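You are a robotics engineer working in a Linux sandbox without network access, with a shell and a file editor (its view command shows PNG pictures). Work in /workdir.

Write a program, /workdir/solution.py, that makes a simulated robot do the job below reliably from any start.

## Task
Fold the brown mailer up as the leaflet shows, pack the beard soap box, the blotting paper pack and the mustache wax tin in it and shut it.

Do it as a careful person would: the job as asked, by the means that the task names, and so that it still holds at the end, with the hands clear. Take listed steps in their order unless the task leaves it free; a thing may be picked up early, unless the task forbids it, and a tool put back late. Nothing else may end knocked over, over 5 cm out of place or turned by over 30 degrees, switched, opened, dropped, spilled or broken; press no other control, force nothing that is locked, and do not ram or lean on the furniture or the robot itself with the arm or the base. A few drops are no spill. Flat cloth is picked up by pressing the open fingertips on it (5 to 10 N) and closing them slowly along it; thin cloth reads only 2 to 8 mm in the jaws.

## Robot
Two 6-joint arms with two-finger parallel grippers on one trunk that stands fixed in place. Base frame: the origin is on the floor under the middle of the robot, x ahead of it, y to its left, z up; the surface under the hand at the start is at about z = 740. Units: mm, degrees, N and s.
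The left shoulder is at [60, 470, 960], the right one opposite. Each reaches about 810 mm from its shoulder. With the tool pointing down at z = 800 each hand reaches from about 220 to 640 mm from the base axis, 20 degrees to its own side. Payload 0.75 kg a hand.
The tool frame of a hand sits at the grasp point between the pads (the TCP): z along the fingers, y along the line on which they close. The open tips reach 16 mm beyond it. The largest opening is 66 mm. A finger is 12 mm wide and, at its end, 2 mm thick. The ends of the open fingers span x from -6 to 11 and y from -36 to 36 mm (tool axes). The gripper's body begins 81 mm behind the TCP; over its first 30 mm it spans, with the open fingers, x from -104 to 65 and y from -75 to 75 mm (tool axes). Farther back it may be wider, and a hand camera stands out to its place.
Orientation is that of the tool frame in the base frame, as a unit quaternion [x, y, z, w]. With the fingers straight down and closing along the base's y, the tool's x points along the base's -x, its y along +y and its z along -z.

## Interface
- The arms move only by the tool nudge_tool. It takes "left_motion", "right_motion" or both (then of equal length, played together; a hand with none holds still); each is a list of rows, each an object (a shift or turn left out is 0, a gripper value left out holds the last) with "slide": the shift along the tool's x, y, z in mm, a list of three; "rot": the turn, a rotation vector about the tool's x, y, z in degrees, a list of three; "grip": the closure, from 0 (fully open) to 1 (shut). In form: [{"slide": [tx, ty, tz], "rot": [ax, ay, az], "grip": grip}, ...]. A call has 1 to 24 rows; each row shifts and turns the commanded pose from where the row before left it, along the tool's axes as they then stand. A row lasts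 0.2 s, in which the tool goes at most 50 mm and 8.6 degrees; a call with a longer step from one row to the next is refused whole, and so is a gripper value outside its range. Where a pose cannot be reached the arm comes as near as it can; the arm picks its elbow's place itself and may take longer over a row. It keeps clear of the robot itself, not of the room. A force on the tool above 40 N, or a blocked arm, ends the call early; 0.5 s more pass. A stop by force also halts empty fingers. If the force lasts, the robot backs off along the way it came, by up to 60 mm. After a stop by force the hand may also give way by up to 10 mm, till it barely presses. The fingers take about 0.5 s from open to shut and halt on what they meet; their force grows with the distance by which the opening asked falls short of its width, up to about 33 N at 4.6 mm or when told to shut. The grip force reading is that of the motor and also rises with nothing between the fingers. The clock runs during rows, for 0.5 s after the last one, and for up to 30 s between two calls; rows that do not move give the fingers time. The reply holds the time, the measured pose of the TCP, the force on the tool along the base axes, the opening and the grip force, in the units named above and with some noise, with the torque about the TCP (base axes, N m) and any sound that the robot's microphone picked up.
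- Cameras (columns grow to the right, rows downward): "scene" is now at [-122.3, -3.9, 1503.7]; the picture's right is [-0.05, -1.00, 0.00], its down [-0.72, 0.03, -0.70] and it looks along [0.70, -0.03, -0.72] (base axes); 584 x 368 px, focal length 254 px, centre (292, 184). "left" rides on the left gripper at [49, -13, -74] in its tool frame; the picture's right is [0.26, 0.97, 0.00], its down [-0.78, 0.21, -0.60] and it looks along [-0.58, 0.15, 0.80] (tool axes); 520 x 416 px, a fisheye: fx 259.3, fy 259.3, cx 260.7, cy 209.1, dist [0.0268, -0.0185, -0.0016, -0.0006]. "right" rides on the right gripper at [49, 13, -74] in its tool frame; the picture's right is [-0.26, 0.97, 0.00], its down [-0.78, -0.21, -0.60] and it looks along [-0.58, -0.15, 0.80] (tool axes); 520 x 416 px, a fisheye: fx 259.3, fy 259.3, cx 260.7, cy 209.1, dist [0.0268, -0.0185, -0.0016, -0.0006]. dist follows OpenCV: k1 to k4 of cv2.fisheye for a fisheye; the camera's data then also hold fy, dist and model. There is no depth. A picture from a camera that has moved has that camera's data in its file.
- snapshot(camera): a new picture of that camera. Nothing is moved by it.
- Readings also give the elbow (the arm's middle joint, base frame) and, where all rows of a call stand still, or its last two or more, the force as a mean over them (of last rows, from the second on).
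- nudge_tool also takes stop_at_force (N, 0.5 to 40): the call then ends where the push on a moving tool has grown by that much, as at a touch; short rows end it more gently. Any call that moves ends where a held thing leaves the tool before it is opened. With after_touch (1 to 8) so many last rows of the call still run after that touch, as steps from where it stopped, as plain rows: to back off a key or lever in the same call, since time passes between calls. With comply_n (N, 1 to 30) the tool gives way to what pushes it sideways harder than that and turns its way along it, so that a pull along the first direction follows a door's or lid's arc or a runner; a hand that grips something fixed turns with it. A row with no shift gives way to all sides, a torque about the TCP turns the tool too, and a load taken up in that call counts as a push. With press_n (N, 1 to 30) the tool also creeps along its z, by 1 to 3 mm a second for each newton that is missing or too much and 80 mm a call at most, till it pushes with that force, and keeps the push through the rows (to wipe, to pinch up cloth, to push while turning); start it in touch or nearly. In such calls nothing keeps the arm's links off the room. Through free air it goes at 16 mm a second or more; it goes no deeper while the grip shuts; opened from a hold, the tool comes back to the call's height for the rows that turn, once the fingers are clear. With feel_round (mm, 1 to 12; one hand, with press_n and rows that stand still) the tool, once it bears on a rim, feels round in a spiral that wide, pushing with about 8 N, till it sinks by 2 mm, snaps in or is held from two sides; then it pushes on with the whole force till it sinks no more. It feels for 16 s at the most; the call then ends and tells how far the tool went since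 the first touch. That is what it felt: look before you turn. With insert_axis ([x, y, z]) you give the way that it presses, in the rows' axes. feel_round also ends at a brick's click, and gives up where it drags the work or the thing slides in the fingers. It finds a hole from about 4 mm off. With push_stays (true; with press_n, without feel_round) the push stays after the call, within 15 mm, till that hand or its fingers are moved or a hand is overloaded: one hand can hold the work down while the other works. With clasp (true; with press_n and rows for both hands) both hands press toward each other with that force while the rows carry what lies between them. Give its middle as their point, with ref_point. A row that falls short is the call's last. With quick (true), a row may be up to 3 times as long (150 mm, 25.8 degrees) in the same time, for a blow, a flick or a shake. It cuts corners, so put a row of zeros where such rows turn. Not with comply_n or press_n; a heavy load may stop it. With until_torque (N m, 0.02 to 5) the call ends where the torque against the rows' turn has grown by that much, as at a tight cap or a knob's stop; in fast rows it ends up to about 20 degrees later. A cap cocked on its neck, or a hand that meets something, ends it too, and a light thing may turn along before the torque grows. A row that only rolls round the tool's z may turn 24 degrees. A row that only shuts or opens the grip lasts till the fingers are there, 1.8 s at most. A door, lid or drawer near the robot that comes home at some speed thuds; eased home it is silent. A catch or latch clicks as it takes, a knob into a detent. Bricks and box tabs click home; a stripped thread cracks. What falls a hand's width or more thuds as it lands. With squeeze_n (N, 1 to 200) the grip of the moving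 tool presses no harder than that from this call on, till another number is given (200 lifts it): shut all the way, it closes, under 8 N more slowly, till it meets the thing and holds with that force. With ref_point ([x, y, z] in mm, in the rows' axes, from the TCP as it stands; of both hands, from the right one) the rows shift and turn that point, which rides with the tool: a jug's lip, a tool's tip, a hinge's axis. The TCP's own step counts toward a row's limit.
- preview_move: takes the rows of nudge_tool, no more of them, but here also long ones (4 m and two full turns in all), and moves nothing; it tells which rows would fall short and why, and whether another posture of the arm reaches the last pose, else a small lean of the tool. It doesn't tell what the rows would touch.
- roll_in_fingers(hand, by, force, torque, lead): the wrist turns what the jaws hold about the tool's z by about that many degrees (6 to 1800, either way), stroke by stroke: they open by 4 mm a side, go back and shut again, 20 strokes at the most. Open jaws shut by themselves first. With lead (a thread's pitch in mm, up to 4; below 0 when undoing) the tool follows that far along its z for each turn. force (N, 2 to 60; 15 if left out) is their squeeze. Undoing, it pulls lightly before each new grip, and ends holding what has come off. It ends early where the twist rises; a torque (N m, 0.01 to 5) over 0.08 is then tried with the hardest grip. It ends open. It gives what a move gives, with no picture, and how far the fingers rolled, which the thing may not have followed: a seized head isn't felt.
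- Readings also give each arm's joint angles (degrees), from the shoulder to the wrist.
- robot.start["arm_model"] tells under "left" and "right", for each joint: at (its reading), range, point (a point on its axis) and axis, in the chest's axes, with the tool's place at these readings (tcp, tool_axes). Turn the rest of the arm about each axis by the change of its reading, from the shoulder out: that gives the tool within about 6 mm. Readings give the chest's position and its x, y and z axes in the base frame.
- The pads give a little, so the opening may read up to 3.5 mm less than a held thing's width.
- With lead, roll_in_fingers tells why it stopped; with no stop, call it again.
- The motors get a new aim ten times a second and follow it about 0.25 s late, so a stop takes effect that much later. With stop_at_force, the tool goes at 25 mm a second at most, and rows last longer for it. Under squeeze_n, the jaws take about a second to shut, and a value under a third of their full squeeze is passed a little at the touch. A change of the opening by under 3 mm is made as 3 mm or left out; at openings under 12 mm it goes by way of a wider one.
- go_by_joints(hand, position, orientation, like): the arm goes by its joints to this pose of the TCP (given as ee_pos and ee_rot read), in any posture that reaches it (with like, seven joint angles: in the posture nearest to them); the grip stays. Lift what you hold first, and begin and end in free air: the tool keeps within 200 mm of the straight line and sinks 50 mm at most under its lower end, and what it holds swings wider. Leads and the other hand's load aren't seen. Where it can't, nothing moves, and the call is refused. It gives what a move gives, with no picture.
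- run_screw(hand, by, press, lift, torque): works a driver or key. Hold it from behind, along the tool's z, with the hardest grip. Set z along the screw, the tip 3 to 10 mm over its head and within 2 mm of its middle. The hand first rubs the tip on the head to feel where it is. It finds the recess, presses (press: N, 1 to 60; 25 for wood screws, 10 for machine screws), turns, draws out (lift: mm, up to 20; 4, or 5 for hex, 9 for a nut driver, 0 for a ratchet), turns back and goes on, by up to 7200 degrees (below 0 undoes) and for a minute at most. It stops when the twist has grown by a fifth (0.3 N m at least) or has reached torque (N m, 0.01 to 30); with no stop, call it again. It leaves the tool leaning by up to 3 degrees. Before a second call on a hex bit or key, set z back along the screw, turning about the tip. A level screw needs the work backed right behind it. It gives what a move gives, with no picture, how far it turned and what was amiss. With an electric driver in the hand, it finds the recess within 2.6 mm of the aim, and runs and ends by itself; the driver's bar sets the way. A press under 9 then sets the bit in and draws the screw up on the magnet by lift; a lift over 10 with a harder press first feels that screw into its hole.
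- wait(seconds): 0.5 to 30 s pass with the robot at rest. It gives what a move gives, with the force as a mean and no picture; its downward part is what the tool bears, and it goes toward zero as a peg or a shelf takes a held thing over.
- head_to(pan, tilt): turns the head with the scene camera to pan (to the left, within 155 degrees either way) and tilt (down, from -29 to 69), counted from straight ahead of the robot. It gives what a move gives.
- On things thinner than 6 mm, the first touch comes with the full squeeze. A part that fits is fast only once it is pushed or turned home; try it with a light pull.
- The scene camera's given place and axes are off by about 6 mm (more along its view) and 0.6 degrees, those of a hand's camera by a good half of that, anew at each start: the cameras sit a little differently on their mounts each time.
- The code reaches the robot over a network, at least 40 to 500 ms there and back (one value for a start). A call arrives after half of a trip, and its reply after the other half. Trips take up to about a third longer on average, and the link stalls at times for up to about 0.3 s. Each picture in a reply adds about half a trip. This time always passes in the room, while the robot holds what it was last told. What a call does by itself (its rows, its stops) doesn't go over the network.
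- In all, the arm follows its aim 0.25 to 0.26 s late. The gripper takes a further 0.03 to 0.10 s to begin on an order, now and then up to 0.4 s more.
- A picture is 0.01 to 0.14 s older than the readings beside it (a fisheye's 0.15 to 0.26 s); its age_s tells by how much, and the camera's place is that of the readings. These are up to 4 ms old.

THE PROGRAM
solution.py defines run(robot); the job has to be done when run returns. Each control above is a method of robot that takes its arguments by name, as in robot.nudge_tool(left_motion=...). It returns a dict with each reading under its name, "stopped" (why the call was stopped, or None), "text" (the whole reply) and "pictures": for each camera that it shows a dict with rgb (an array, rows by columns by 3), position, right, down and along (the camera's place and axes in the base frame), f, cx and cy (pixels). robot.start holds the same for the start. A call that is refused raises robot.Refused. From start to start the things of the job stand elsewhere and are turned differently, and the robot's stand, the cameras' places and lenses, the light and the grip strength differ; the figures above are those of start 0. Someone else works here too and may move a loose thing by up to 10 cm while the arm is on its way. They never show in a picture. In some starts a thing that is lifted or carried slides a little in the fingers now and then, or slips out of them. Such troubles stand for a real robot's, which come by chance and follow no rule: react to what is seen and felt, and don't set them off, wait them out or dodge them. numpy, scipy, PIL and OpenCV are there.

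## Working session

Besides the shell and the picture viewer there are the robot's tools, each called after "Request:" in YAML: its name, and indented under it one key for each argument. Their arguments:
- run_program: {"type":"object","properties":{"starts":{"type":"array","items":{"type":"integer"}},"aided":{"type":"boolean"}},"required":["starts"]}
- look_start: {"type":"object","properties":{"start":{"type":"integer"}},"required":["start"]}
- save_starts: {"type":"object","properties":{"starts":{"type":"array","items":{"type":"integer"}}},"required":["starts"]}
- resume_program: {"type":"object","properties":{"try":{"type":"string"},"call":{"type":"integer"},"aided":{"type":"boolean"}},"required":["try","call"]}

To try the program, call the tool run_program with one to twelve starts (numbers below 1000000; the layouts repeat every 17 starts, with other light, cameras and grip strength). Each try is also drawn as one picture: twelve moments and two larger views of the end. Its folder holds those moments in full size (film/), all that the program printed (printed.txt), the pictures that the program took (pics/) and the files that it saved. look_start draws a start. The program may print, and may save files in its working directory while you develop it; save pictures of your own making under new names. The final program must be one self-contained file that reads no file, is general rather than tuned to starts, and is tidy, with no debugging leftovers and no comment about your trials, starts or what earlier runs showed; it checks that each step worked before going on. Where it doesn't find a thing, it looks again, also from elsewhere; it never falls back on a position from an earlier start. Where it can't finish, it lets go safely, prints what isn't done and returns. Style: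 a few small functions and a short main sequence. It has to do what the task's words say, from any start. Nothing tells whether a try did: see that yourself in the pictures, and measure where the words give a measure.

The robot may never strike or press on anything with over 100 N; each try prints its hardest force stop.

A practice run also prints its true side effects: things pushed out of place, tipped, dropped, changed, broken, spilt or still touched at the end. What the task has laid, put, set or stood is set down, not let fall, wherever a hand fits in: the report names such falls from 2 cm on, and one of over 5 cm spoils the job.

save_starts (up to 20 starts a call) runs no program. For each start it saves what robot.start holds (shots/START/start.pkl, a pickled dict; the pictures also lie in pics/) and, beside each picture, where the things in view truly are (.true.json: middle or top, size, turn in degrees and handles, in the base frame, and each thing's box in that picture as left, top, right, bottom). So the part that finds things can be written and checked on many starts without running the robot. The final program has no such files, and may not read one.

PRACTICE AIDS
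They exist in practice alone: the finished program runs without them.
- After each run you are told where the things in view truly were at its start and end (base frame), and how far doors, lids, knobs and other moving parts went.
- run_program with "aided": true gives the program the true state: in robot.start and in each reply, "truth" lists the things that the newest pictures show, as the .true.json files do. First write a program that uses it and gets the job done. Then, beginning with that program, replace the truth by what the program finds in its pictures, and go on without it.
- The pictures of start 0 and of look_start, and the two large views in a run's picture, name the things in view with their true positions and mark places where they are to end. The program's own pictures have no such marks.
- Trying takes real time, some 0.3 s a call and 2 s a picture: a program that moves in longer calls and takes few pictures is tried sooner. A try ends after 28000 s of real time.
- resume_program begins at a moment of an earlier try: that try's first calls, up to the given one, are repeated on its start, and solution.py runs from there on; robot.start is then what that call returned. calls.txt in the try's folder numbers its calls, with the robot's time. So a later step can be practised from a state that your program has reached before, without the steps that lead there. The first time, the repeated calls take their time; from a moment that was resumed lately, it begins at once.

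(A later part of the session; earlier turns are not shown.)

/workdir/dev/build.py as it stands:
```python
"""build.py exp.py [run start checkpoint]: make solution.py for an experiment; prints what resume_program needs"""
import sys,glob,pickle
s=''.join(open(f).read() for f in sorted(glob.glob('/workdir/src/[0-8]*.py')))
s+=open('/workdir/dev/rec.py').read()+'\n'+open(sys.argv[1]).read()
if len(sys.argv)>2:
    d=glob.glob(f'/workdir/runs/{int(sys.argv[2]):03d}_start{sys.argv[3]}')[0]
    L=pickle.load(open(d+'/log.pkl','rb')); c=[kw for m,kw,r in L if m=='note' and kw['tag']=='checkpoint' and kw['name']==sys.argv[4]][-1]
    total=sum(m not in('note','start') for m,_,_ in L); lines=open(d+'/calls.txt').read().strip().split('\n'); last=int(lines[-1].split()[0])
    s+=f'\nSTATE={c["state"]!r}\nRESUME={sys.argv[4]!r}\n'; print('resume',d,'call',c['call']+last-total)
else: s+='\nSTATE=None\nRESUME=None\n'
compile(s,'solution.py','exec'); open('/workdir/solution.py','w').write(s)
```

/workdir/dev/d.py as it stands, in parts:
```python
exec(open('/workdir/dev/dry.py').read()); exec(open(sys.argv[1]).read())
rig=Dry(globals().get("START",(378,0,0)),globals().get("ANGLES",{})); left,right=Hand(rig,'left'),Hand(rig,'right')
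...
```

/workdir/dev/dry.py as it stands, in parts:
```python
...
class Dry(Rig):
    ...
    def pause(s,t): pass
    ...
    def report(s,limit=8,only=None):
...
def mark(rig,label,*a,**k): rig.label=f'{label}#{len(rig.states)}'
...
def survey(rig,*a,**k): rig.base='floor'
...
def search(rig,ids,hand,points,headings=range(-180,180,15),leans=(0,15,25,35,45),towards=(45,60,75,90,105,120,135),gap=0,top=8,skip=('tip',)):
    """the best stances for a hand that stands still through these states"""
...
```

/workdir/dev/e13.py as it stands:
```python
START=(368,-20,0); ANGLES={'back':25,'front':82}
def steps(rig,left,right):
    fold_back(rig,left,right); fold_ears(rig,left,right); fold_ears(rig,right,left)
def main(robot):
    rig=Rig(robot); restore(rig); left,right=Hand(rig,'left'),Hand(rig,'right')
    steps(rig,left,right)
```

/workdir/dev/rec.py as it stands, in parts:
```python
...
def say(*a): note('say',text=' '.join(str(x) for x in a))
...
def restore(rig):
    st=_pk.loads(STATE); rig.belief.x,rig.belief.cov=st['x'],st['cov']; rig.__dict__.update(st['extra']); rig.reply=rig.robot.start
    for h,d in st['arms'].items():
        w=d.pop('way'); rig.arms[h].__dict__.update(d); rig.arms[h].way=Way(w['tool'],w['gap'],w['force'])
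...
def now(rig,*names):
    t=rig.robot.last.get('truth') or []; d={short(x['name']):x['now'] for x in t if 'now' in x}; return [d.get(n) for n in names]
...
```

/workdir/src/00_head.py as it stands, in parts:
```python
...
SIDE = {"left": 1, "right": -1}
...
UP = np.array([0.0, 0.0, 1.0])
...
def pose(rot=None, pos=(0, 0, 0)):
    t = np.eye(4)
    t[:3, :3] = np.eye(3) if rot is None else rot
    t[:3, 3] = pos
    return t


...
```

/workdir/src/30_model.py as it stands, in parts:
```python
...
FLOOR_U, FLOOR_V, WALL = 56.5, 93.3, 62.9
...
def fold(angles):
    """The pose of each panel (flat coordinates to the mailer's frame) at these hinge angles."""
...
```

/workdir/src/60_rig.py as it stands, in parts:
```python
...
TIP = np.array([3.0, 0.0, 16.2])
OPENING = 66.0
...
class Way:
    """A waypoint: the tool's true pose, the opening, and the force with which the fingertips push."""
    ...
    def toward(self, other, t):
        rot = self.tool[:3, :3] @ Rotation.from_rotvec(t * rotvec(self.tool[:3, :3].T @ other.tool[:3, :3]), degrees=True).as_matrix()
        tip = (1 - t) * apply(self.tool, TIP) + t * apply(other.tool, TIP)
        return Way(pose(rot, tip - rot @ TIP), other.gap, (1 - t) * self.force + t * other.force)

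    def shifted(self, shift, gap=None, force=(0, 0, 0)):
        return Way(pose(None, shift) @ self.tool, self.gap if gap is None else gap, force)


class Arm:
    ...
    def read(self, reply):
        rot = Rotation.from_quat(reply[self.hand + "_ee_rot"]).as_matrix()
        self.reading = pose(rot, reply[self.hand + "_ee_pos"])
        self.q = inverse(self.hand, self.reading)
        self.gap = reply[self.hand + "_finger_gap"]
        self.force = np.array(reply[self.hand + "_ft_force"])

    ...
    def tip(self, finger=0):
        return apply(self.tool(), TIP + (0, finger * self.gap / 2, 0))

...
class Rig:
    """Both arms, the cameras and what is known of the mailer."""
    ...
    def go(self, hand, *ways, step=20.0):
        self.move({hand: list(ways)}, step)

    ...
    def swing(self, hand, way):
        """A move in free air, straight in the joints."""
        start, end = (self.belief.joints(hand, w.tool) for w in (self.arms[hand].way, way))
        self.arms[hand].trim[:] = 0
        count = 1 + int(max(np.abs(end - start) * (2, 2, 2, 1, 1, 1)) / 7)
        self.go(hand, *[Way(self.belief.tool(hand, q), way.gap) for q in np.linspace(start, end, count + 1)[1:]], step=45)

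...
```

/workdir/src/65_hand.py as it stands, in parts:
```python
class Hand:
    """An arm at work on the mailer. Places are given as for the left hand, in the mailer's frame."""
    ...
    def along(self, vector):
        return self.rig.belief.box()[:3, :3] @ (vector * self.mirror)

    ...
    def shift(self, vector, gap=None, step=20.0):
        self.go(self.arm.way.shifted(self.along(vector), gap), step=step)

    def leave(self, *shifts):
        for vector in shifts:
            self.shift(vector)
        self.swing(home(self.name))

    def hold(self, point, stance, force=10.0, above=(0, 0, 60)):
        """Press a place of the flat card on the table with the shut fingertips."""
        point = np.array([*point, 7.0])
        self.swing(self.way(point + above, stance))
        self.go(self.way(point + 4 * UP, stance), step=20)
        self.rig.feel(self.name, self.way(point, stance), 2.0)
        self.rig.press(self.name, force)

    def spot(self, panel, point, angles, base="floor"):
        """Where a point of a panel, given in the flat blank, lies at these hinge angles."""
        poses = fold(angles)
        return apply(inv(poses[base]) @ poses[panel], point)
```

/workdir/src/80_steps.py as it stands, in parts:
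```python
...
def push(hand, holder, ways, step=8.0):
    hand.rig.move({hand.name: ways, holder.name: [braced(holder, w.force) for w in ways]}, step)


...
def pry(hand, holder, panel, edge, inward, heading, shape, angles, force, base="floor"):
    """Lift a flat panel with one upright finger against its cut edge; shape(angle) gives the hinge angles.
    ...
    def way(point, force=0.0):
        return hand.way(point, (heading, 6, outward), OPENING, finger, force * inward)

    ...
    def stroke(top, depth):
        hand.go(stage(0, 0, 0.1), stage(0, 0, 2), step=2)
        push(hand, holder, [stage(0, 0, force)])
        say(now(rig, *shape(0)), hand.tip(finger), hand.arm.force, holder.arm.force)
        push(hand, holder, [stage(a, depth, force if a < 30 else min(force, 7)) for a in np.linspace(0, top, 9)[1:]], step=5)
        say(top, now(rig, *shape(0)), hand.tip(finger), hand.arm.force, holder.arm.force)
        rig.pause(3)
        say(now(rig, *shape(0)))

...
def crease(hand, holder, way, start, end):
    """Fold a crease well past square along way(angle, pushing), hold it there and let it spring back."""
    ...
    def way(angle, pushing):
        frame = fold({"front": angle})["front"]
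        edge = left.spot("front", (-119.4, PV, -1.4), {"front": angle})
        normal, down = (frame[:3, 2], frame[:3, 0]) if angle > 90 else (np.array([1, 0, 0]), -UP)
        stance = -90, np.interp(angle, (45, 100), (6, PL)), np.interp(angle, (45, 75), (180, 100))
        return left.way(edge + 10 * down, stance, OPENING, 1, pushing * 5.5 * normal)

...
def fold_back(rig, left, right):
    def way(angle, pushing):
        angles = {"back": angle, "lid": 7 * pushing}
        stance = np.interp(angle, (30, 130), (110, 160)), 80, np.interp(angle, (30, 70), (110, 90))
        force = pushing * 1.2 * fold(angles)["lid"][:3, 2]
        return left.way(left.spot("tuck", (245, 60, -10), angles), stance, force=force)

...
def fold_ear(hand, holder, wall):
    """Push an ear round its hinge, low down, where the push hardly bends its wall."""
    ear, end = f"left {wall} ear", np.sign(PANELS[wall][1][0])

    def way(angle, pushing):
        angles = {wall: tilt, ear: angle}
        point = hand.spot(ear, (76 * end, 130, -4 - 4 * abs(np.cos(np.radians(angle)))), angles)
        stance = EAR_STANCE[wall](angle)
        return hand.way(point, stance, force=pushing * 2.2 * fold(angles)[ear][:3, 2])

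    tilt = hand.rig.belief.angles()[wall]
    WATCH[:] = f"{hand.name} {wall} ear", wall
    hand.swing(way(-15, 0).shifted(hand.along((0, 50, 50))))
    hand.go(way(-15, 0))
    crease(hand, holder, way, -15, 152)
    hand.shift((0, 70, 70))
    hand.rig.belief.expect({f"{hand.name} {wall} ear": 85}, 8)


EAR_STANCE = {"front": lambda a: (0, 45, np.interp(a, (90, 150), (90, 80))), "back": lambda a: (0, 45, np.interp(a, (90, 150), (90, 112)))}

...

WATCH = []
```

```bash
cd /workdir; python3 - <<'E'
s=open('src/80_steps.py').read()
s=s.replace("np.interp(angle, (30, 130), (110, 160)), 80, np.interp(angle, (30, 70), (110, 90))","np.interp(angle, (40, 130), (100, 160)), 80, np.interp(angle, (25, 50), (102, 90))")
s=s.replace('''EAR_STANCE = {"front": lambda a: (0, 45, np.interp(a, (90, 150), (90, 80))), "back": lambda a: (0, 45, np.interp(a, (90, 150), (90, 112)))}''',
'''EAR_STANCE = {"front": lambda a: (200, 55, np.interp(a, (90, 150), (90, 77))), "back": lambda a: (np.interp(a, (0, 90), (-20, 0)), 55, np.interp(a, (90, 150), (90, 103)))}''')
s=s.replace('''    hand.swing(way(-15, 0).shifted(hand.along((0, 50, 50))))
''','''    hand.swing(way(-15, 0).shifted(hand.along((0, 80, 70))))
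''').replace("(76 * end, 130, -4 - 4 * abs(np.cos(np.radians(angle))))","(76 * end, 131, -3 - 3 * abs(np.cos(np.radians(angle))))")
s=s.replace('''    crease(hand, holder, way, -15, 152)
    hand.shift((0, 70, 70))
''','''    crease(hand, holder, way, -15, 152)
    hand.shift((0, 90, 70))
''')
open('src/80_steps.py','w').write(s)
E
dev/dd dev/e13.py
```

```text
 [0-183] l: reach 563 j2 70 roll 1..131 bend 55..80 twist -134..23 r: reach 412 j2 31 roll 1..80 bend 33..80 twist -42..25
     l:f-/Lwing 0@127, l:f-/lid 0@130, l:eye/table 4@127
over#184 [184-318] l: reach 488 j2 43 roll 0..129 bend 61..81 twist -101..26 r: reach 414 j2 31 roll 0..80 bend 33..81 twist -42..26
back#319 [319-460] l: reach 431 j2 45 roll 1..119 bend 34..80 twist 27..126 r: reach 444 j2 39 roll 0..34 bend 30..80 twist -159..22
     l:tip+/Lback ear 0@440, l:tip-/Lback ear 0@440, l:f+/Lback ear 0@441, l:f-/Lback ear 0@442
over#461 [461-567] l: reach 416 j2 43 roll 84..118 bend 35..51 twist -54..131 r: reach 444 j2 39 roll 34..34 bend 30..30 twist -159..-159
     l:tip+/Lback ear 0@465, l:f+/Lback ear 5@461, l:tip-/Lback ear 1@461, l:tip+/Lfront ear 0@547, l:tip-/Lfront ear 0@547, l:f-/Lfront ear 0@548, l:f+/Lfront ear 0@549, l:f-/Lback ear 4@565
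over#568 [568-695] l: reach 414 j2 42 roll 0..106 bend 43..81 twist -40..26 r: reach 444 j2 39 roll 0..34 bend 30..81 twist -159..26
     l:tip+/Lfront ear 0@568, l:f+/Lfront ear 5@568, l:tip-/Lfront ear 0@571, l:f-/Lback ear 4@569
ears left#696 [696-831] l: reach 475 j2 43 roll 0..29 bend 33..80 twist -150..22 r: reach 415 j2 44 roll 2..118 bend 37..80 twist 28..122
     r:tip+/Rback ear 0@811, r:tip-/Rback ear 0@811, r:f-/Rback ear 0@812, r:f+/Rback ear 0@813
over#832 [832-938] l: reach 475 j2 43 roll 29..29 bend 33..33 twist -150..-150 r: reach 392 j2 41 roll 80..116 bend 38..54 twist -57..128
     r:tip+/Rback ear 1@832, r:tip-/Rback ear 0@836, r:f-/Rback ear 5@832, r:tip+/Rfront ear 0@918, r:tip-/Rfront ear 0@918, r:f+/Rfront ear 0@919, r:f-/Rfront ear 0@920, r:f+/Rback ear 4@936
over#939 [939-1061] l: reach 475 j2 43 roll 0..29 bend 33..81 twist -150..26 r: reach 414 j2 40 roll 0..104 bend 46..81 twist -44..26
     r:tip+/Rfront ear 0@942, r:tip-/Rfront ear 0@939, r:f-/Rfront ear 5@939, r:f+/Rback ear 4@940
```

```bash
cd /workdir; sed -i 's/np.interp(angle, (40, 130), (100, 160)), 80, np.interp(angle, (25, 50), (102, 90))/np.interp(angle, (40, 130), (140, 160)), 80, np.interp(angle, (25, 50), (104, 90))/' src/80_steps.py; dev/dd dev/e13.py | head -3; python3 dev/build.py dev/e13.py 31 15 front
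```

```text
 [0-174] l: reach 559 j2 69 roll 2..131 bend 53..80 twist -98..23 r: reach 412 j2 31 roll 1..80 bend 33..80 twist -42..25
     l:f-/Lwing 0@118, l:f-/lid 0@118, l:eye/Lwing 0@118
over#175 [175-309] l: reach 488 j2 43 roll 0..129 bend 61..81 twist -94..26 r: reach 414 j2 31 roll 0..80 bend 33..81 twist -42..26
resume /workdir/runs/031_start15 call 234
```

```bash
cd /workdir; for h in "105 76 103" "115 76 102" "90 74 104" "80 76 104" "60 80 104"; do set -- $h; sed -i "s/stance = np.interp(angle, (40, 130), ([0-9]*, 160)).*/stance = np.interp(angle, (40, 130), ($1, 160)), np.interp(angle, (25, 50), ($2, 80)), np.interp(angle, (25, 50), ($3, 90))/" src/80_steps.py; cat > /tmp/e.py <<'E'
START=(368,-20,0); ANGLES={'back':25,'front':82}
def steps(rig,left,right): fold_back(rig,left,right)
E
echo $h; dev/dd /tmp/e.py | head -2; done
```

```text
105 76 103
 [0-180] l: reach 559 j2 68 roll 1..131 bend 51..80 twist -128..23 r: reach 412 j2 31 roll 1..80 bend 33..80 twist -42..25
     l:f-/Lwing 0@123, l:f-/lid 0@124, 
115 76 102
 [0-177] l: reach 563 j2 69 roll 2..131 bend 52..80 twist -116..23 r: reach 412 j2 31 roll 1..80 bend 33..80 twist -42..25
     l:f-/Lwing 0@120, l:f-/lid 0@122, 
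90 74 104
 [0-180] l: reach 556 j2 66 roll 1..131 bend 49..80 twist -143..23 r: reach 412 j2 31 roll 1..80 bend 33..80 twist -42..25
     l:f-/lid 0@127, l:f-/Lwing 0@124
80 76 104
 [0-177] l: reach 555 j2 67 roll 1..131 bend 51..80 twist -155..23 r: reach 412 j2 31 roll 1..80 bend 33..80 twist -42..25
     l:f-/lid 0@121, l:f-/Lwing 0@122, l:rail/Lwing 3@121
60 80 104
 [0-175] l: reach 556 j2 69 roll 2..131 bend 54..80 twist -179..22 r: reach 412 j2 31 roll 1..80 bend 33..80 twist -42..25
     l:f-/Lwing 0@118, l:f-/lid 0@118, l:rail/Lwing 0@119
```

```bash
cd /workdir; sed -i "s/stance = np.interp(angle, (40, 130), ([0-9]*, 160)).*/stance = np.interp(angle, (40, 130), (95, 160)), np.interp(angle, (25, 50), (74, 80)), np.interp(angle, (25, 50), (104, 90))/" src/80_steps.py; dev/dd /tmp/e.py; python3 dev/build.py dev/e13.py 31 15 front
```

```text
 [0-186] l: reach 556 j2 66 roll 1..131 bend 49..80 twist -138..23 r: reach 412 j2 31 roll 1..80 bend 33..80 twist -42..25
     l:f-/Lwing 0@130, l:f-/lid 0@130, 
over#187 [187-321] l: reach 487 j2 43 roll 0..129 bend 61..81 twist -104..26 r: reach 414 j2 31 roll 0..80 bend 33..81 twist -42..26
resume /workdir/runs/031_start15 call 234
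```

Request:
resume_program:
  try: "031_start15"
  call: 234
  aided: true

```text
start 15: the program ran to its end; ended at 660 s after 143 calls; force stops 0; side effects: none; picture: runs/032_start15/film.png
truly, at the start (base frame, mm): brown mailer middle [318.0, -7.0, 741.0], turned -86.0 degrees; beard soap box middle [407.0, 363.0, 750.0], turned -117.0 degrees; brown mailer inside top [322.0, -7.0, 743.0], turned -86.0 degrees; blotting paper pack middle [553.0, 312.0, 749.0], turned 105.0 degrees; mustache wax tin middle [384.0, -289.0, 749.0], turned -163.0 degrees; brown mailer left inner wall middle [305.0, 186.0, 741.0], turned to 0.0 degrees (shut 90.0, open 0.0); brown mailer left wall top middle [307.0, 152.0, 741.0], turned to 0.0 degrees (shut 90.0, open 0.0); brown mailer right front ear middle [239.0, -128.0, 741.0], turned to -0.0 degrees (shut 90.0, open 0.0); brown mailer right outer wall middle [326.0, -132.0, 741.0], turned to -0.0 degrees (shut 90.0, open 0.0); brown mailer left back ear middle [397.0, 113.0, 741.0], turned to 0.0 degrees (shut 90.0, open 0.0); brown mailer front wall middle [230.0, -13.0, 741.0], turned to 0.0 degrees (shut 90.0, open 0.0); brown mailer left outer wall middle [309.0, 117.0, 741.0], turned to -0.0 degrees (shut 90.0, open 0.0); brown mailer right wall top middle [328.0, -167.0, 741.0], turned to 0.0 degrees (shut 90.0, open 0.0); brown mailer right inner wall middle [331.0, -201.0, 741.0], turned to 0.0 degrees (shut 90.0, open 0.0); brown mailer right back ear middle [412.0, -116.0, 741.0], turned to 0.0 degrees (shut 90.0, open 0.0); brown mailer left lid wing middle [485.0, 109.0, 741.0], turned to 0.0 degrees (shut 90.0, open 0.0)
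truly, at the end (base frame, mm): brown mailer middle [361.0, -19.0, 741.0], turned -90.0 degrees; beard soap box middle [407.0, 363.0, 750.0], turned -117.0 degrees; brown mailer inside top [365.0, -19.0, 743.0], turned -90.0 degrees; blotting paper pack middle [553.0, 312.0, 749.0], turned 105.0 degrees; mustache wax tin middle [384.0, -289.0, 749.0], turned -163.0 degrees; brown mailer right lid wing middle [463.0, -124.0, 851.0], turned to 0.1 degrees (shut 90.0, open 0.0); brown mailer right inner wall middle [362.0, -213.0, 742.0], turned to -0.1 degrees (shut 90.0, open 0.0); brown mailer left lid wing middle [462.0, 86.0, 851.0], turned to 0.8 degrees (shut 90.0, open 0.0); brown mailer left inner wall middle [361.0, 175.0, 742.0], turned to -0.1 degrees (shut 90.0, open 0.0); brown mailer right wall top middle [362.0, -179.0, 742.0], turned to 0.9 degrees (shut 90.0, open 0.0); brown mailer right front ear middle [320.0, -107.0, 777.0], turned to 96.5 degrees (shut 90.0, open 0.0); brown mailer left wall top middle [361.0, 141.0, 742.0], turned to 0.1 degrees (shut 90.0, open 0.0); brown mailer right back ear middle [407.0, -107.0, 779.0], turned to 95.2 degrees (shut 90.0, open 0.0); brown mailer right outer wall middle [362.0, -144.0, 742.0], turned to 0.0 degrees (shut 90.0, open 0.0); brown mailer left outer wall middle [361.0, 106.0, 742.0], turned to 0.0 degrees (shut 90.0, open 0.0); brown mailer tuck flap middle [494.0, -19.0, 927.0], turned to 0.0 degrees (shut 90.0, open 0.0)
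truly, parts that move: brown mailer left inner wall turns from 90 (shut) to 0 (open) degrees: 0 at the start, -0.1 to 0 on the way, -0.1 at the end; brown mailer left wall top turns from 90 (shut) to 0 (open) degrees: 0 at the start, 0 to 0.4 on the way, 0.1 at the end; brown mailer right front ear turns from 90 (shut) to 0 (open) degrees: -0 at the start, -10.1 to 162 on the way, 96.5 at the end; brown mailer right outer wall turns from 90 (shut) to 0 (open) degrees: -0 at the start, -0.1 to 2.4 on the way, 0 at the end; brown mailer left back ear turns from 90 (shut) to 0 (open) degrees: 0 at the start, -1.3 to 155 on the way, 91.9 at the end; brown mailer front wall turns from 90 (shut) to 0 (open) degrees: 0 at the start, 0 to 139.8 on the way, 73.6 at the end; brown mailer left outer wall turns from 90 (shut) to 0 (open) degrees: -0 at the start, -0 to 1.4 on the way, 0 at the end; brown mailer right wall top turns from 90 (shut) to 0 (open) degrees: 0 at the start, 0 to 1.5 on the way, 0.9 at the end
```

```bash
cd /workdir; dev/ss
```

```text
/workdir/runs/032_start15
[-1] 32 [37.8, 1.5, 2.4, 82.5] [-1.8 -1.4 -3.1] [ 3.9 -2.  -2.9] [-4.  -2.5 18.1]
[-1] 46 [None, 3.8, 2.4, 82.5] [-1.8 -1.9 -4.1] [ 5.2 -2.2 -2.6] [-4.2 -3.9 17.6]
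[-1] 59 [None, 6.2, 2.3, 82.5] [-1.   0.3 -4.7] [ 5.8 -0.6 -2.4] [-5.2 -3.9 18.7]
[-1] 73 [None, 7.2, 2.3, 82.5] [-0.9  0.8 -4.4] [ 3.3 -2.  -3.5] [-4.  -4.1 18.8]
[-1] 86 [None, 7.1, 2.4, 82.5] [-1.4  0.3 -4.8] [ 4.1 -1.2 -3.3] [-3.8 -2.3 17.5]
[-1] 100 [None, 6.7, 2.4, 82.5] [ 0.3  1.1 -4.2] [ 3.  -0.5 -2.7] [-4.  -2.3 16.8]
[-1] 113 [None, 6.4, 1.8, None] [-0.5  0.6 -3.5] [ 3.  -1.2 -2.1] [-3.7 -3.6 16.1]
[-1] 127 [None, 6.1, -0.1, 82.5] [-1.1  2.1 -5.9] [ 0.9 -0.4  0.3] [-3.4 -3.1 15.9]
[-1] 140 [None, 12.8, -0.1, 82.5] [ 1.9  2.7 -5.2] [2.7 0.1 2. ] [-2.8 -1.4 17.1]
[0] T over front 82 lid 12 RbackE -5 | box 366 -17 742 0 0 bel [368.1 -18.2  -1. ] F [ 2 -1  1] [-3 -3 16]
[1] shares 0.9
[2] T back  | box 365 -21 741 0 0 bel [364.7 -19.1   0.1] F [ 2 -2 -1] [ 0  1 -1]
[3] shares 0.87
[3] 4 [16.4, 78.3] [-3.8 -0.6 -4.4] [ 3.4 -1.6 -2.7] [-4.4 -4.8 16.6]
[3] 22 [31.8, 78.3] [-5.3 -1.9 -3.9] [ 2.8 -1.2 -3.6] [-2.9 -2.7 16.9]
[3] 41 [47.9, 78.1] [-4.3 -2.1 -2.3] [ 3.4 -0.4 -3.6] [-3.1 -4.3 17.8]
[3] 59 [66.9, 78.1] [-4.7 -3.3 -1.4] [ 2.  -0.2 -3.3] [-3.3 -4.9 12.9]
[3] 78 [84.4, 78.1] [-3.1 -4.1  0.5] [-0.4  1.7 -1.7] [-1.2 -2.8 14.4]
[3] 96 [102.3, 76.7] [-0.4 -3.1 -0.4] [-1.6  2.2  1.5] [-1.5 -1.8 13.8]
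[3] 115 [116.5, 74.8] [-2.6 -1.4 -2.3] [-0.3  1.4  1.5] [-0.8 -2.8 12.7]
[3] 133 [135.0, 71.6] [ 0.6 -1.1 -0.6] [-2.8  2.5  1.6] [-0.3 -3.5 13.3]
[3] 152 [153.1, 69.6] [ 2.8  0.7 -0.8] [-1.9  1.5  2.4] [ 0.9 -1.7 13.7]
[4] T over front 82 back 70 LbackE 155 | box 366 -20 741 0 0 bel [364.8 -19.    0.2] F [-1  1  1] [ 0 -1 14]
[4] 4 [14.9, 83.3] [ 4.2  1.1 -2.7] [-2.   1.1  1. ] [ 1.4 -0.9 13.2]
[4] 22 [28.3, 83.1] [ 3.3 -0.5 -2. ] [-1.2  1.1  0.8] [ 0.9 -2.6 14. ]
[4] 41 [43.9, 83.0] [ 1.3 -1.5 -1.3] [-2.3  1.4  2.1] [ 0.5 -1.5 12.9]
[4] 59 [61.7, 83.0] [ 1.4 -1.1 -1.2] [-2.4  2.8  1. ] [ 0.  -4.2 13.4]
[4] 78 [81.3, 83.0] [-0.1 -2.4 -1.8] [-1.   2.5  0.9] [-1.2 -3.5 14.7]
[4] 96 [103.5, 80.1] [-0.4 -2.5 -0.7] [-1.3  3.   2.2] [-1.4 -2.5 13.6]
[4] 115 [123.3, 77.2] [-2.6 -2.9 -1.4] [-1.3  1.5  1.7] [-2.9 -3.8 13.8]
[4] 133 [141.3, 75.8] [-3.7 -2.1 -2.2] [-0.7  1.6  1.9] [-3.1 -4.4 17. ]
[4] 152 [160.5, 74.6] [-5.  -2.6 -2.6] [-1.   2.4  1.5] [-1.8 -4.7 15. ]
[5] T over front 75 back 70 LfrontE 161 LbackE 92 | box 366 -19 741 0 0 bel [364.8 -19.    0.2] F [-1  1  1] [-2 -1 15]
[6] shares 0.61
[7] T ears left  | box 364 -23 741 0 0 bel [364.5 -19.2   0.2] F [ 0  0 -1] [2 2 0]
[8] shares 0.87
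[8] 4 [15.5, 72.5] [-0.5 -0.6 -2.6] [ 3.6  0.5 -2.7] [-2.8  2.5 13.6]
[8] 22 [32.3, 73.2] [-3.9 -3.1 -2.4] [ 3.8 -0.3 -3.7] [-2.   3.4 14.2]
[8] 41 [46.1, 72.9] [-1.6 -2.7 -1.1] [ 4.4  0.8 -2.9] [-3.2  2.8 14.5]
[8] 59 [65.6, 72.9] [-1.5 -3.1 -0.9] [ 3.2 -0.1 -2.8] [-1.7  2.9 14.1]
[8] 78 [83.6, 72.9] [-1.8 -3.  -0.4] [ 2.2  0.3 -3.1] [-0.1  2.9 12.8]
[8] 96 [103.8, 72.9] [ 1.3 -2.8  0.5] [-0.5 -2.1 -1.1] [-1.2  3.8 14.8]
[8] 115 [121.5, 71.2] [ 0.6 -2.6  0. ] [ 1.6  1.1 -1.4] [-0.4  2.7 15.1]
[8] 133 [138.7, 68.9] [ 1.7 -1.4 -1.6] [-2.2 -1.3  1.7] [ 0.2  1.8 14.8]
[8] 152 [158.1, 67.3] [ 4.   0.1 -2.1] [-2.2 -0.3  3. ] [-0.5  1.6 16.6]
[9] T over front 75 back 67 LfrontE 96 LbackE 92 RbackE 160 | box 364 -24 741 0 0 bel [364.2 -19.5   0.2] F [ 0  3 16] [-2 -1  1]
[9] 4 [19.0, 75.3] [ 6.8  0.5 -1.1] [-1.3 -1.1 -4. ] [-0.3  2.2 14.3]
[9] 22 [31.0, 75.4] [ 4.8 -1.  -0.8] [-1.9 -1.  -3.4] [ 0.3  2.1 14.7]
[9] 41 [45.5, 78.3] [ 3.8 -1.5 -1.4] [-3.5 -2.   2.7] [-0.5  3.5 13.7]
[9] 59 [63.2, 79.0] [ 3.  -2.2 -1.9] [-1.8 -2.6  1.1] [ 0.3  2.5 12.1]
[9] 78 [82.7, 79.0] [ 1.6 -2.4 -1.5] [-1.7 -1.9  2. ] [ 0.3  2.6 14.2]
[9] 96 [105.6, 79.0] [ 0.6 -2.7 -2.2] [-0.9 -2.5  1.1] [-1.4  3.9 14.1]
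[9] 115 [124.1, 75.9] [-0.7 -2.7 -2.1] [-1.4 -2.2  0.6] [-0.3  3.7 13.3]
[9] 133 [143.8, 74.2] [-2.7 -2.8 -2.5] [-1.7 -2.3  1.3] [-2.3  3.  13.2]
[9] 152 [162.0, 73.6] [-3.9 -2.6 -3.4] [-1.1 -1.8  2.6] [-2.7  2.9 14.1]
[10] T over front 74 back 67 LfrontE 96 LbackE 92 RfrontE 162 RbackE 95 | box 364 -24 741 0 0 bel [364.2 -19.5   0.2] F [-2  3 13] [-1 -1  2]
[11] shares 0.88
[12] T ears right RfrontE 96 RbackE 95 | box 361 -19 741 0 0 bel [364.  -19.3   0.2] F [ 2 -1  0] [1 1 0]
```

```bash
cd /workdir; python3 - <<'E'
s=open('src/80_steps.py').read()
s=s.replace('''WATCH = []''','''def side_shape(outer, curl=0.0):
    curl = max(curl, min(13, 0.85 * outer))
    return {"left outer": outer, "left top": curl / 2, "left inner": curl / 2}


def roll_side(rig, hand, holder):
    """Raise a side wall, roll its inner wall over the ears with one finger and squeeze the tabs home against the other."""
    def way(outer, curl, pushing=1):
        angles = side_shape(outer, curl)
        point = hand.spot("left inner", (SU, np.interp(curl, (13, 70), (213, 208)), -2), angles)
        lean = np.interp(curl, (100, 150), (20, 0))
        gap = np.clip((FLOOR_V + 2 - point[1]) / np.cos(np.radians(lean)), 0, OPENING) if curl > 90 else OPENING
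        force = np.interp(curl, (13, 25), (1.6, 3.5)) * fold(angles)["left inner"][:3, 2]
        force[1] = min(force[1], np.interp(curl, (60, 100), (0, -3.5)))
        return hand.way(point, (0, lean, 90), gap, 1, pushing * force)

    holder.hold((-12, 30), (0, 25, 90), 14, (0, 20, 110))
    survey(rig)
    WATCH[:] = [f"{hand.name} {n}" for n in ("outer", "top", "inner", "front ear", "back ear")] + ["front", "back"]
    pry(hand, holder, "left inner", (SU, 225.3), (0, -1), 0, side_shape, (21, 55), 5.5)
    hand.shift((0, 150, 10))
    hand.go(way(20, 0, 0).shifted(hand.along((0, 25, 0))))
    for outer, curl in [(a, 0) for a in (25, 45, 60, 75, 92)] + [(92, c) for c in range(30, 181, 15)]:
        push(hand, holder, [way(outer, curl)], step=8)
        say(outer, curl, now(rig, *WATCH), hand.tip(1), hand.arm.gap, hand.arm.force, holder.arm.force)
    mark(rig, 'rolled ' + hand.name)
    hand.shift((0, 0, 0), gap=3)
    rig.pause(2)
    say(now(rig, *WATCH), hand.tip(1), hand.arm.gap, hand.arm.force, holder.arm.force)
    hand.shift((0, 0, 0), gap=30)
    rig.pause(2)
    say(now(rig, *WATCH), hand.tip(1), hand.arm.gap, hand.arm.force, holder.arm.force)
    hand.leave((0, 0, 100))
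    holder.leave((0, 20, 110))
    survey(rig)
    mark(rig, 'side ' + hand.name)


SU = -6
WATCH = []''')
s=s.replace("now(rig, *shape(0))","now(rig, *[n.replace('left', hand.name) for n in shape(0)])")
open('src/80_steps.py','w').write(s)
E
cat > dev/e14.py <<'E'
START=(362,-19,0); ANGLES={'back':75,'front':78,**{f'{h} {w} ear':92 for h in SIDE for w in('front','back')}}
def steps(rig,left,right):
    roll_side(rig,left,right); roll_side(rig,right,left)
def main(robot):
    rig=Rig(robot); restore(rig); left,right=Hand(rig,'left'),Hand(rig,'right')
    roll_side(rig,left,right)
E
dev/dd dev/e14.py
```

```text
 [0-174] l: reach 464 j2 30 roll 0..7 bend 37..80 twist -143..22 r: reach 437 j2 38 roll 0..35 bend 29..80 twist -160..22
     r:f+/Rfront ear 4@66, l:tip-/Linner 0@157, l:tip+/Ltop 1@152, l:tip+/Linner 1@152, l:f-/Linner 3@159
pry left inner#175 [175-247] l: reach 505 j2 43 roll 0..35 bend 32..59 twist -179..179 r: reach 437 j2 38 roll 35..35 bend 29..29 twist -160..-160
     r:f+/Rfront ear 4@175, l:tip+/Linner 0@208, l:f+/Linner 0@213, l:tip-/Louter 0@242, l:f-/Louter 0@244, l:tip-/Lfront ear 4@244, l:rail/other+25 -20@245, r:rail/other+25 -20@245, l:f-/Ltop 3@244, l:f-/Lfront ear 4@244, l:f+/Ltop 0@247, l:tip+/Lfront ear 3@247, l:f+/Lfront ear 3@247
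rolled left#248 [248-373] l: reach 509 j2 42 roll 0..0 bend 56..81 twist -126..26 r: reach 436 j2 36 roll 0..34 bend 30..81 twist -159..26
     l:tip+/Louter 3@248, l:f+/Louter 2@248, l:tip-/Louter 0@248, l:f-/Louter 0@248, l:f+/Ltop 0@248, l:f-/Ltop 0@248, l:tip+/Linner 0@248, l:f+/Linner 0@248, l:tip-/Linner 4@248, l:f-/Linner 4@248, l:tip+/Lfront ear 0@248, l:f+/Lfront ear 0@248, l:tip-/Lfront ear 1@248, l:f-/Lfront ear 1@248, l:rail/other+25 -9@251, r:f+/Rfront ear 4@248, r:rail/other+25 -9@251
side left#374 [374-548] l: reach 467 j2 42 roll 0..30 bend 31..80 twist -152..22 r: reach 437 j2 27 roll 0..8 bend 34..80 twist -149..22
     l:f-/Ltop 0@438, l:f-/Linner 0@438, l:f-/Lfront ear 4@438, r:tip+/Rinner 0@531, r:tip-/Rtop 1@526, r:tip-/Rinner 1@526, r:f+/Rinner 3@533
pry left inner#549 [549-621] l: reach 467 j2 42 roll 30..30 bend 31..31 twist -152..-152 r: reach 475 j2 38 roll 0..36 bend 32..55 twist -180..179
     l:f-/Ltop 0@549, l:f-/Linner 0@549, l:f-/Lfront ear 4@549, r:tip-/Rinner 0@582, r:f-/Rinner 0@587, r:tip+/Router 0@616, r:f+/Router 0@618, r:tip+/Rfront ear 4@618, l:rail/other+25 -20@619, r:rail/other+25 -20@619, r:f+/Rtop 3@618, r:f+/Rfront ear 4@618, r:f-/Rtop 0@621, r:tip-/Rfront ear 3@621, r:f-/Rfront ear 3@621
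rolled right#622 [622-747] l: reach 465 j2 40 roll 0..29 bend 32..81 twist -151..26 r: reach 479 j2 38 roll 0..0 bend 52..81 twist -129..26
     l:f-/Ltop 0@622, l:f-/Linner 0@622, l:f-/Lfront ear 4@622, l:rail/other+25 -9@625, r:tip+/Router 0@622, r:f+/Router 0@622, r:tip-/Router 3@622, r:f-/Router 2@622, r:f+/Rtop 0@622, r:f-/Rtop 0@622, r:tip+/Rinner 4@622, r:f+/Rinner 4@622, r:tip-/Rinner 0@622, r:f-/Rinner 0@622, r:tip+/Rfront ear 1@622, r:f+/Rfront ear 1@622, r:tip-/Rfront ear 0@622, r:f-/Rfront ear 0@622, r:rail/other+25 -9@625
```

```bash
cd /workdir; python3 - <<'E'
s=open('src/80_steps.py').read()
s=s.replace('''        return hand.way(point, (0, lean, 90), gap, 1, pushing * force)''','''        return hand.way(point, (180, np.hypot(lean, 15), np.degrees(np.arctan2(lean, -15))), gap, -1, pushing * force)''')
s=s.replace("lean = np.interp(curl, (100, 150), (20, 0))","lean = np.interp(curl, (100, 150), (14, 0))").replace("(0, -1), 0, side_shape","(0, -1), 180, side_shape").replace("hand.tip(1), hand.arm.gap","hand.tip(-1), hand.arm.gap").replace("SU = -6","SU = 0")
s=s.replace("holder.hold((-12, 30), (0, 25, 90), 14, (0, 20, 110))","holder.hold((-18, 25), (-90, 22, 90), 14, (0, 20, 110))")
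open('src/80_steps.py','w').write(s)
E
cat > /tmp/s.py <<'E'
exec(open('/workdir/dev/dry.py').read())
A={'back':82,'front':82,**{f'{h} {w} ear':92 for h in SIDE for w in('front','back')},'right outer':90,'right top':90,'right inner':90}
rig=Dry((362,-5,0),A); left,right=Hand(rig,'left'),Hand(rig,'right')
roll_side(rig,left,right); rig.report(5)
ids=[i for i,s in enumerate(rig.states) if s['end'] and len(s['moving'])==2][-12::2]
search(rig,ids,'right',[(-18,25),(-10,35),(-25,35)],headings=range(-180,180,30),leans=(10,20,30),towards=(60,90,120),top=12)
E
python3 /tmp/s.py
```

```text
 [0-155] l: reach 462 j2 30 roll 0..8 bend 37..80 twist 26..45 r: reach 456 j2 40 roll 0..26 bend 32..80 twist 28..127
     l:tip+/Linner 0@138, l:tip-/Ltop 1@133, l:tip-/Linner 1@133, l:f+/Linner 3@140
pry left inner#156 [156-227] l: reach 469 j2 38 roll -19..14 bend 14..58 twist 20..70 r: reach 456 j2 40 roll 26..26 bend 32..32 twist 121..121
     l:tip-/Linner 0@189, l:f-/Linner 0@194, l:d405/tuck 0@220, l:tip+/Louter 0@223, l:f+/Louter 2@223, l:f-/other+25 3@222, l:rail/other+25 -22@225, r:eye/other+25 -22@225, l:d405/lid 0@225, l:d405/Lwing 0@226, l:f+/Ltop 4@225, r:stalk/other+25 2@225, l:f-/Ltop 0@227, l:tip-/Lfront ear 3@227, l:f-/Lfront ear 3@227, l:tip-/Lback ear 4@227, l:f-/Lback ear 4@227
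rolled left#228 [228-344] l: reach 472 j2 37 roll -19..0 bend 43..81 twist 26..70 r: reach 455 j2 38 roll 0..26 bend 33..81 twist 26..127
     l:d405/lid 0@228, l:d405/tuck 0@231, l:tip+/Louter 0@228, l:f+/Louter 0@228, l:tip-/Louter 3@228, l:f-/Louter 2@228, l:f+/Ltop 0@228, l:f-/Ltop 0@228, l:tip+/Linner 4@228, l:f+/Linner 4@228, l:tip-/Linner 0@228, l:f-/Linner 0@228, l:tip+/Lfront ear 2@228, l:f+/Lfront ear 1@228, l:tip-/Lfront ear 0@228, l:f-/Lfront ear 0@228, l:tip+/Lback ear 3@228, l:f+/Lback ear 4@228, l:tip-/Lback ear 2@228, l:f-/Lback ear 2@228, l:d405/Lwing 0@228, l:rail/other+25 -11@228, r:eye/other+25 -11@230
2.8 4 (-25, 35) (-60, 10, 60) f+/right inner@208
2.1 13 (-18, 25) (-60, 20, 90) f+/right inner@208
1.6 2 (-10, 35) (-60, 10, 90) f+/right inner@208
1.0 27 (-25, 35) (90, 20, 60) rail/lid@208
0.9 27 (-25, 35) (-90, 20, 60) rail/right wing@208
0.9 13 (-10, 35) (0, 20, 90) f+/right inner@208
0.9 12 (-25, 35) (0, 20, 90) f+/right inner@208
0.9 5 (-18, 25) (-120, 20, 120) f-/front@208
0.7 25 (-10, 35) (60, 10, 90) d405/other+25@208
0.7 20 (-25, 35) (-120, 10, 120) f-/front@208
0.7 1 (-25, 35) (-60, 10, 90) eye/other+25@224
0.6 24 (-25, 35) (30, 10, 90) rail/other+25@216
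```

```bash
cd /workdir; python3 - <<'E'
s=open('src/80_steps.py').read()
a=s.index('def roll_side'); b=s.index("    mark(rig, 'rolled '")
s=s[:a]+'''def roll_side(rig, hand, holder):
    """Raise a side wall, roll its inner wall over the ears with one finger and squeeze the tabs home against the other."""
    def raising(outer, curl):
        angles = side_shape(outer, curl)
        edge = hand.spot("left inner", (SU, 225.3, -1.4), angles)
        return hand.way(edge - 12 * UP, (0, 6, 90), OPENING, -1, (0, -2.5 - curl / 40, 0))

    def rolling(outer, curl, pushing=1):
        angles = side_shape(outer, curl)
        point = hand.spot("left inner", (SU, np.interp(curl, (13, 70), (213, 208)), -2), angles)
        lean = np.interp(curl, (150, 180), (10, 0))
        gap = np.clip((FLOOR_V + 2 - point[1]) / np.cos(np.radians(lean)), 0, OPENING) if curl > 90 else OPENING
        force = np.interp(curl, (20, 40), (1.6, 3.5)) * fold(angles)["left inner"][:3, 2]
        force[1] = min(force[1], np.interp(curl, (60, 100), (0, -3)))
        return hand.way(point, (0, lean, 90), gap, 1, pushing * force)

    holder.hold((-10, 25), (0, 27, 90), 14, (0, 20, 110))
    survey(rig)
    WATCH[:] = [f"{hand.name} {n}" for n in ("outer", "top", "inner", "front ear", "back ear")] + ["front", "back"]
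    pry(hand, holder, "left inner", (SU, 225.3), (0, -1), 0, side_shape, (21, 45), 5.5)
    for outer, curl in (60, 0), (75, 0), (92, 0), (92, 35):
        push(hand, holder, [raising(outer, curl)], step=8)
        say(outer, curl, now(rig, *WATCH), hand.tip(-1), hand.arm.force, holder.arm.force)
    rig.pause(3)
    push(hand, holder, [hand.arm.way.shifted(hand.along(v)) for v in ((0, 20, 10), (0, 90, 30), (0, 180, 30))], step=15)
    hand.go(rolling(45, 15, 0).shifted(hand.along((0, 20, 0))))
    mark(rig, 'raised ' + hand.name)
    for outer, curl in [(a, 20) for a in (50, 70, 92)] + [(92, c) for c in range(45, 181, 15)]:
        push(hand, holder, [rolling(outer, curl)], step=8)
        say(outer, curl, now(rig, *WATCH), hand.tip(1), hand.arm.gap, hand.arm.force, holder.arm.force)
'''+s[b:]
s=s.replace("hand.tip(-1), hand.arm.gap","hand.tip(1), hand.arm.gap").replace("SU = 0","SU = -8")
open('src/80_steps.py','w').write(s)
E
sed -i 's/    roll_side(rig,left,right); roll_side(rig,right,left)/    roll_side(rig,left,right)/' dev/e14.py; dev/dd dev/e14.py "[190,215,235,245,250,256]" "((180,5),)"
```

```text
 [0-174] l: reach 446 j2 30 roll 0..7 bend 37..80 twist -143..22 r: reach 438 j2 38 roll 1..40 bend 28..80 twist -164..22
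     l:tip-/Linner 0@157, l:tip+/Ltop 1@152, l:tip+/Linner 1@152, l:f-/Linner 3@163
pry left inner#175 [175-225] l: reach 544 j2 42 roll 3..11 bend 45..70 twist -149..-124 r: reach 438 j2 38 roll 40..40 bend 28..28 twist -164..-164
     l:tip-/Linner 0@175, l:f-/Linner 0@191, l:tip+/other+25 -24@194, l:f+/other+25 -25@192, r:rail/other+25 -25@192
raised left#226 [226-263] l: reach 494 j2 42 roll 0..11 bend 45..56 twist -148..-126 r: reach 438 j2 38 roll 40..40 bend 28..28 twist -164..-164
     l:tip+/Linner 0@230, l:f+/Linner 0@230, l:f+/other+25 2@253, r:rail/other+25 -10@263, l:tip-/Louter 0@256, l:rail/other+25 -10@263, l:f-/Louter 0@262, l:tip-/Lfront ear 3@260, l:f-/Lfront ear 3@262, l:f+/Ltop 0@263, l:f-/Ltop 3@262, l:f+/Lfront ear 3@263, l:tip+/Lfront ear 3@263
rolled left#264 [264-389] l: reach 507 j2 42 roll 0..0 bend 56..81 twist -126..26 r: reach 436 j2 37 roll 0..39 bend 29..81 twist -163..26
     l:tip+/Louter 3@264, l:f+/Louter 2@264, l:tip-/Louter 0@264, l:f-/Louter 0@264, l:f+/Ltop 0@264, l:f-/Ltop 0@264, l:tip+/Linner 0@264, l:f+/Linner 0@264, l:tip-/Linner 4@264, l:f-/Linner 4@264, l:tip+/Lfront ear 0@264, l:f+/Lfront ear 0@264, l:tip-/Lfront ear 1@264, l:f-/Lfront ear 1@264, l:rail/other+25 -10@267, r:rail/other+25 -10@267
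```

View /tmp/a.png

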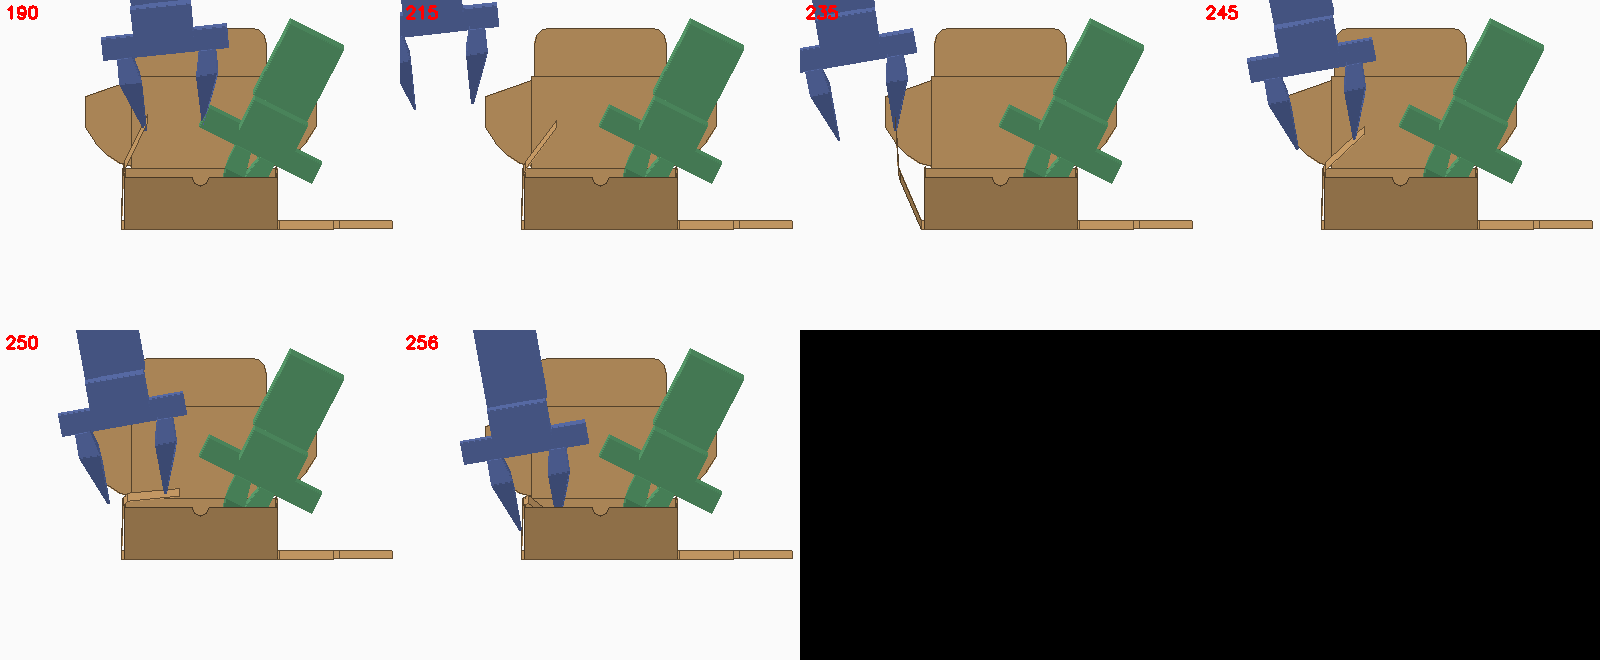

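```bash
cd /workdir; python3 - <<'E'
s=open('src/80_steps.py').read()
s=s.replace("return hand.way(edge - 12 * UP, (0, 6, 90), OPENING, -1, (0, -2.5 - curl / 40, 0))","return hand.way(edge - 12 * UP, (0, 6, 90), np.interp(outer, (45, 90), (OPENING, 25)), -1, (0, -2.5 - curl / 40, 0))")
s=s.replace("for outer, curl in (60, 0), (75, 0), (92, 0), (92, 35):","for outer, curl in (55, 0), (65, 0), (75, 0), (85, 0), (92, 0), (92, 35):")
s=s.replace("((0, 20, 10), (0, 90, 30), (0, 180, 30))], step=15)","((0, 20, 10), (0, 90, 30), (0, 150, 30))], step=15)")
s=s.replace("return Way(pose(rot, tip - rot @ TIP), other.gap,","XX")
open('src/80_steps.py','w').write(s)
s=open('src/60_rig.py').read()
s=s.replace("return Way(pose(rot, tip - rot @ TIP), other.gap, (1 - t)","return Way(pose(rot, tip - rot @ TIP), (1 - t) * self.gap + t * other.gap, (1 - t)")
open('src/60_rig.py','w').write(s)
E
dev/dd dev/e14.py; python3 dev/build.py dev/e14.py 32 15 "ears right"
```

```text
 [0-174] l: reach 446 j2 30 roll 0..7 bend 37..80 twist -143..22 r: reach 438 j2 38 roll 1..40 bend 28..80 twist -164..22
     l:tip-/Linner 0@157, l:tip+/Ltop 1@152, l:tip+/Linner 1@152, l:f-/Linner 3@163
pry left inner#175 [175-220] l: reach 527 j2 38 roll 4..11 bend 45..67 twist -149..-126 r: reach 438 j2 38 roll 40..40 bend 28..28 twist -164..-164
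     l:tip-/Linner 0@175, l:f-/Linner 0@190, l:tip+/other+25 -3@191, l:f+/other+25 -4@191, r:rail/other+25 -4@191, l:tip+/Linner 2@195
raised left#221 [221-258] l: reach 494 j2 42 roll 0..11 bend 45..56 twist -148..-126 r: reach 438 j2 38 roll 40..40 bend 28..28 twist -164..-164
     l:tip+/Linner 0@225, l:f+/Linner 0@225, l:f+/other+25 2@247, r:rail/other+25 -10@258, l:rail/other+25 -10@258, l:tip-/Louter 1@257, l:f-/Louter 2@258, l:f+/Ltop 0@258, l:f-/Ltop 4@258, l:tip+/Lfront ear 3@258, l:f+/Lfront ear 3@258
rolled left#259 [259-384] l: reach 507 j2 42 roll 0..0 bend 56..81 twist -126..26 r: reach 436 j2 37 roll 0..39 bend 29..81 twist -163..26
     l:tip+/Louter 3@260, l:f+/Louter 2@260, l:tip-/Louter 0@259, l:f-/Louter 0@259, l:f+/Ltop 0@259, l:f-/Ltop 0@260, l:tip+/Linner 0@259, l:f+/Linner 0@259, l:tip+/Lfront ear 0@260, l:f+/Lfront ear 0@260, l:tip-/Lfront ear 1@260, l:f-/Lfront ear 1@260, l:rail/other+25 -10@262, r:rail/other+25 -10@262, l:tip-/Linner 4@260, l:f-/Linner 4@260
resume /workdir/runs/032_start15 call 377
```

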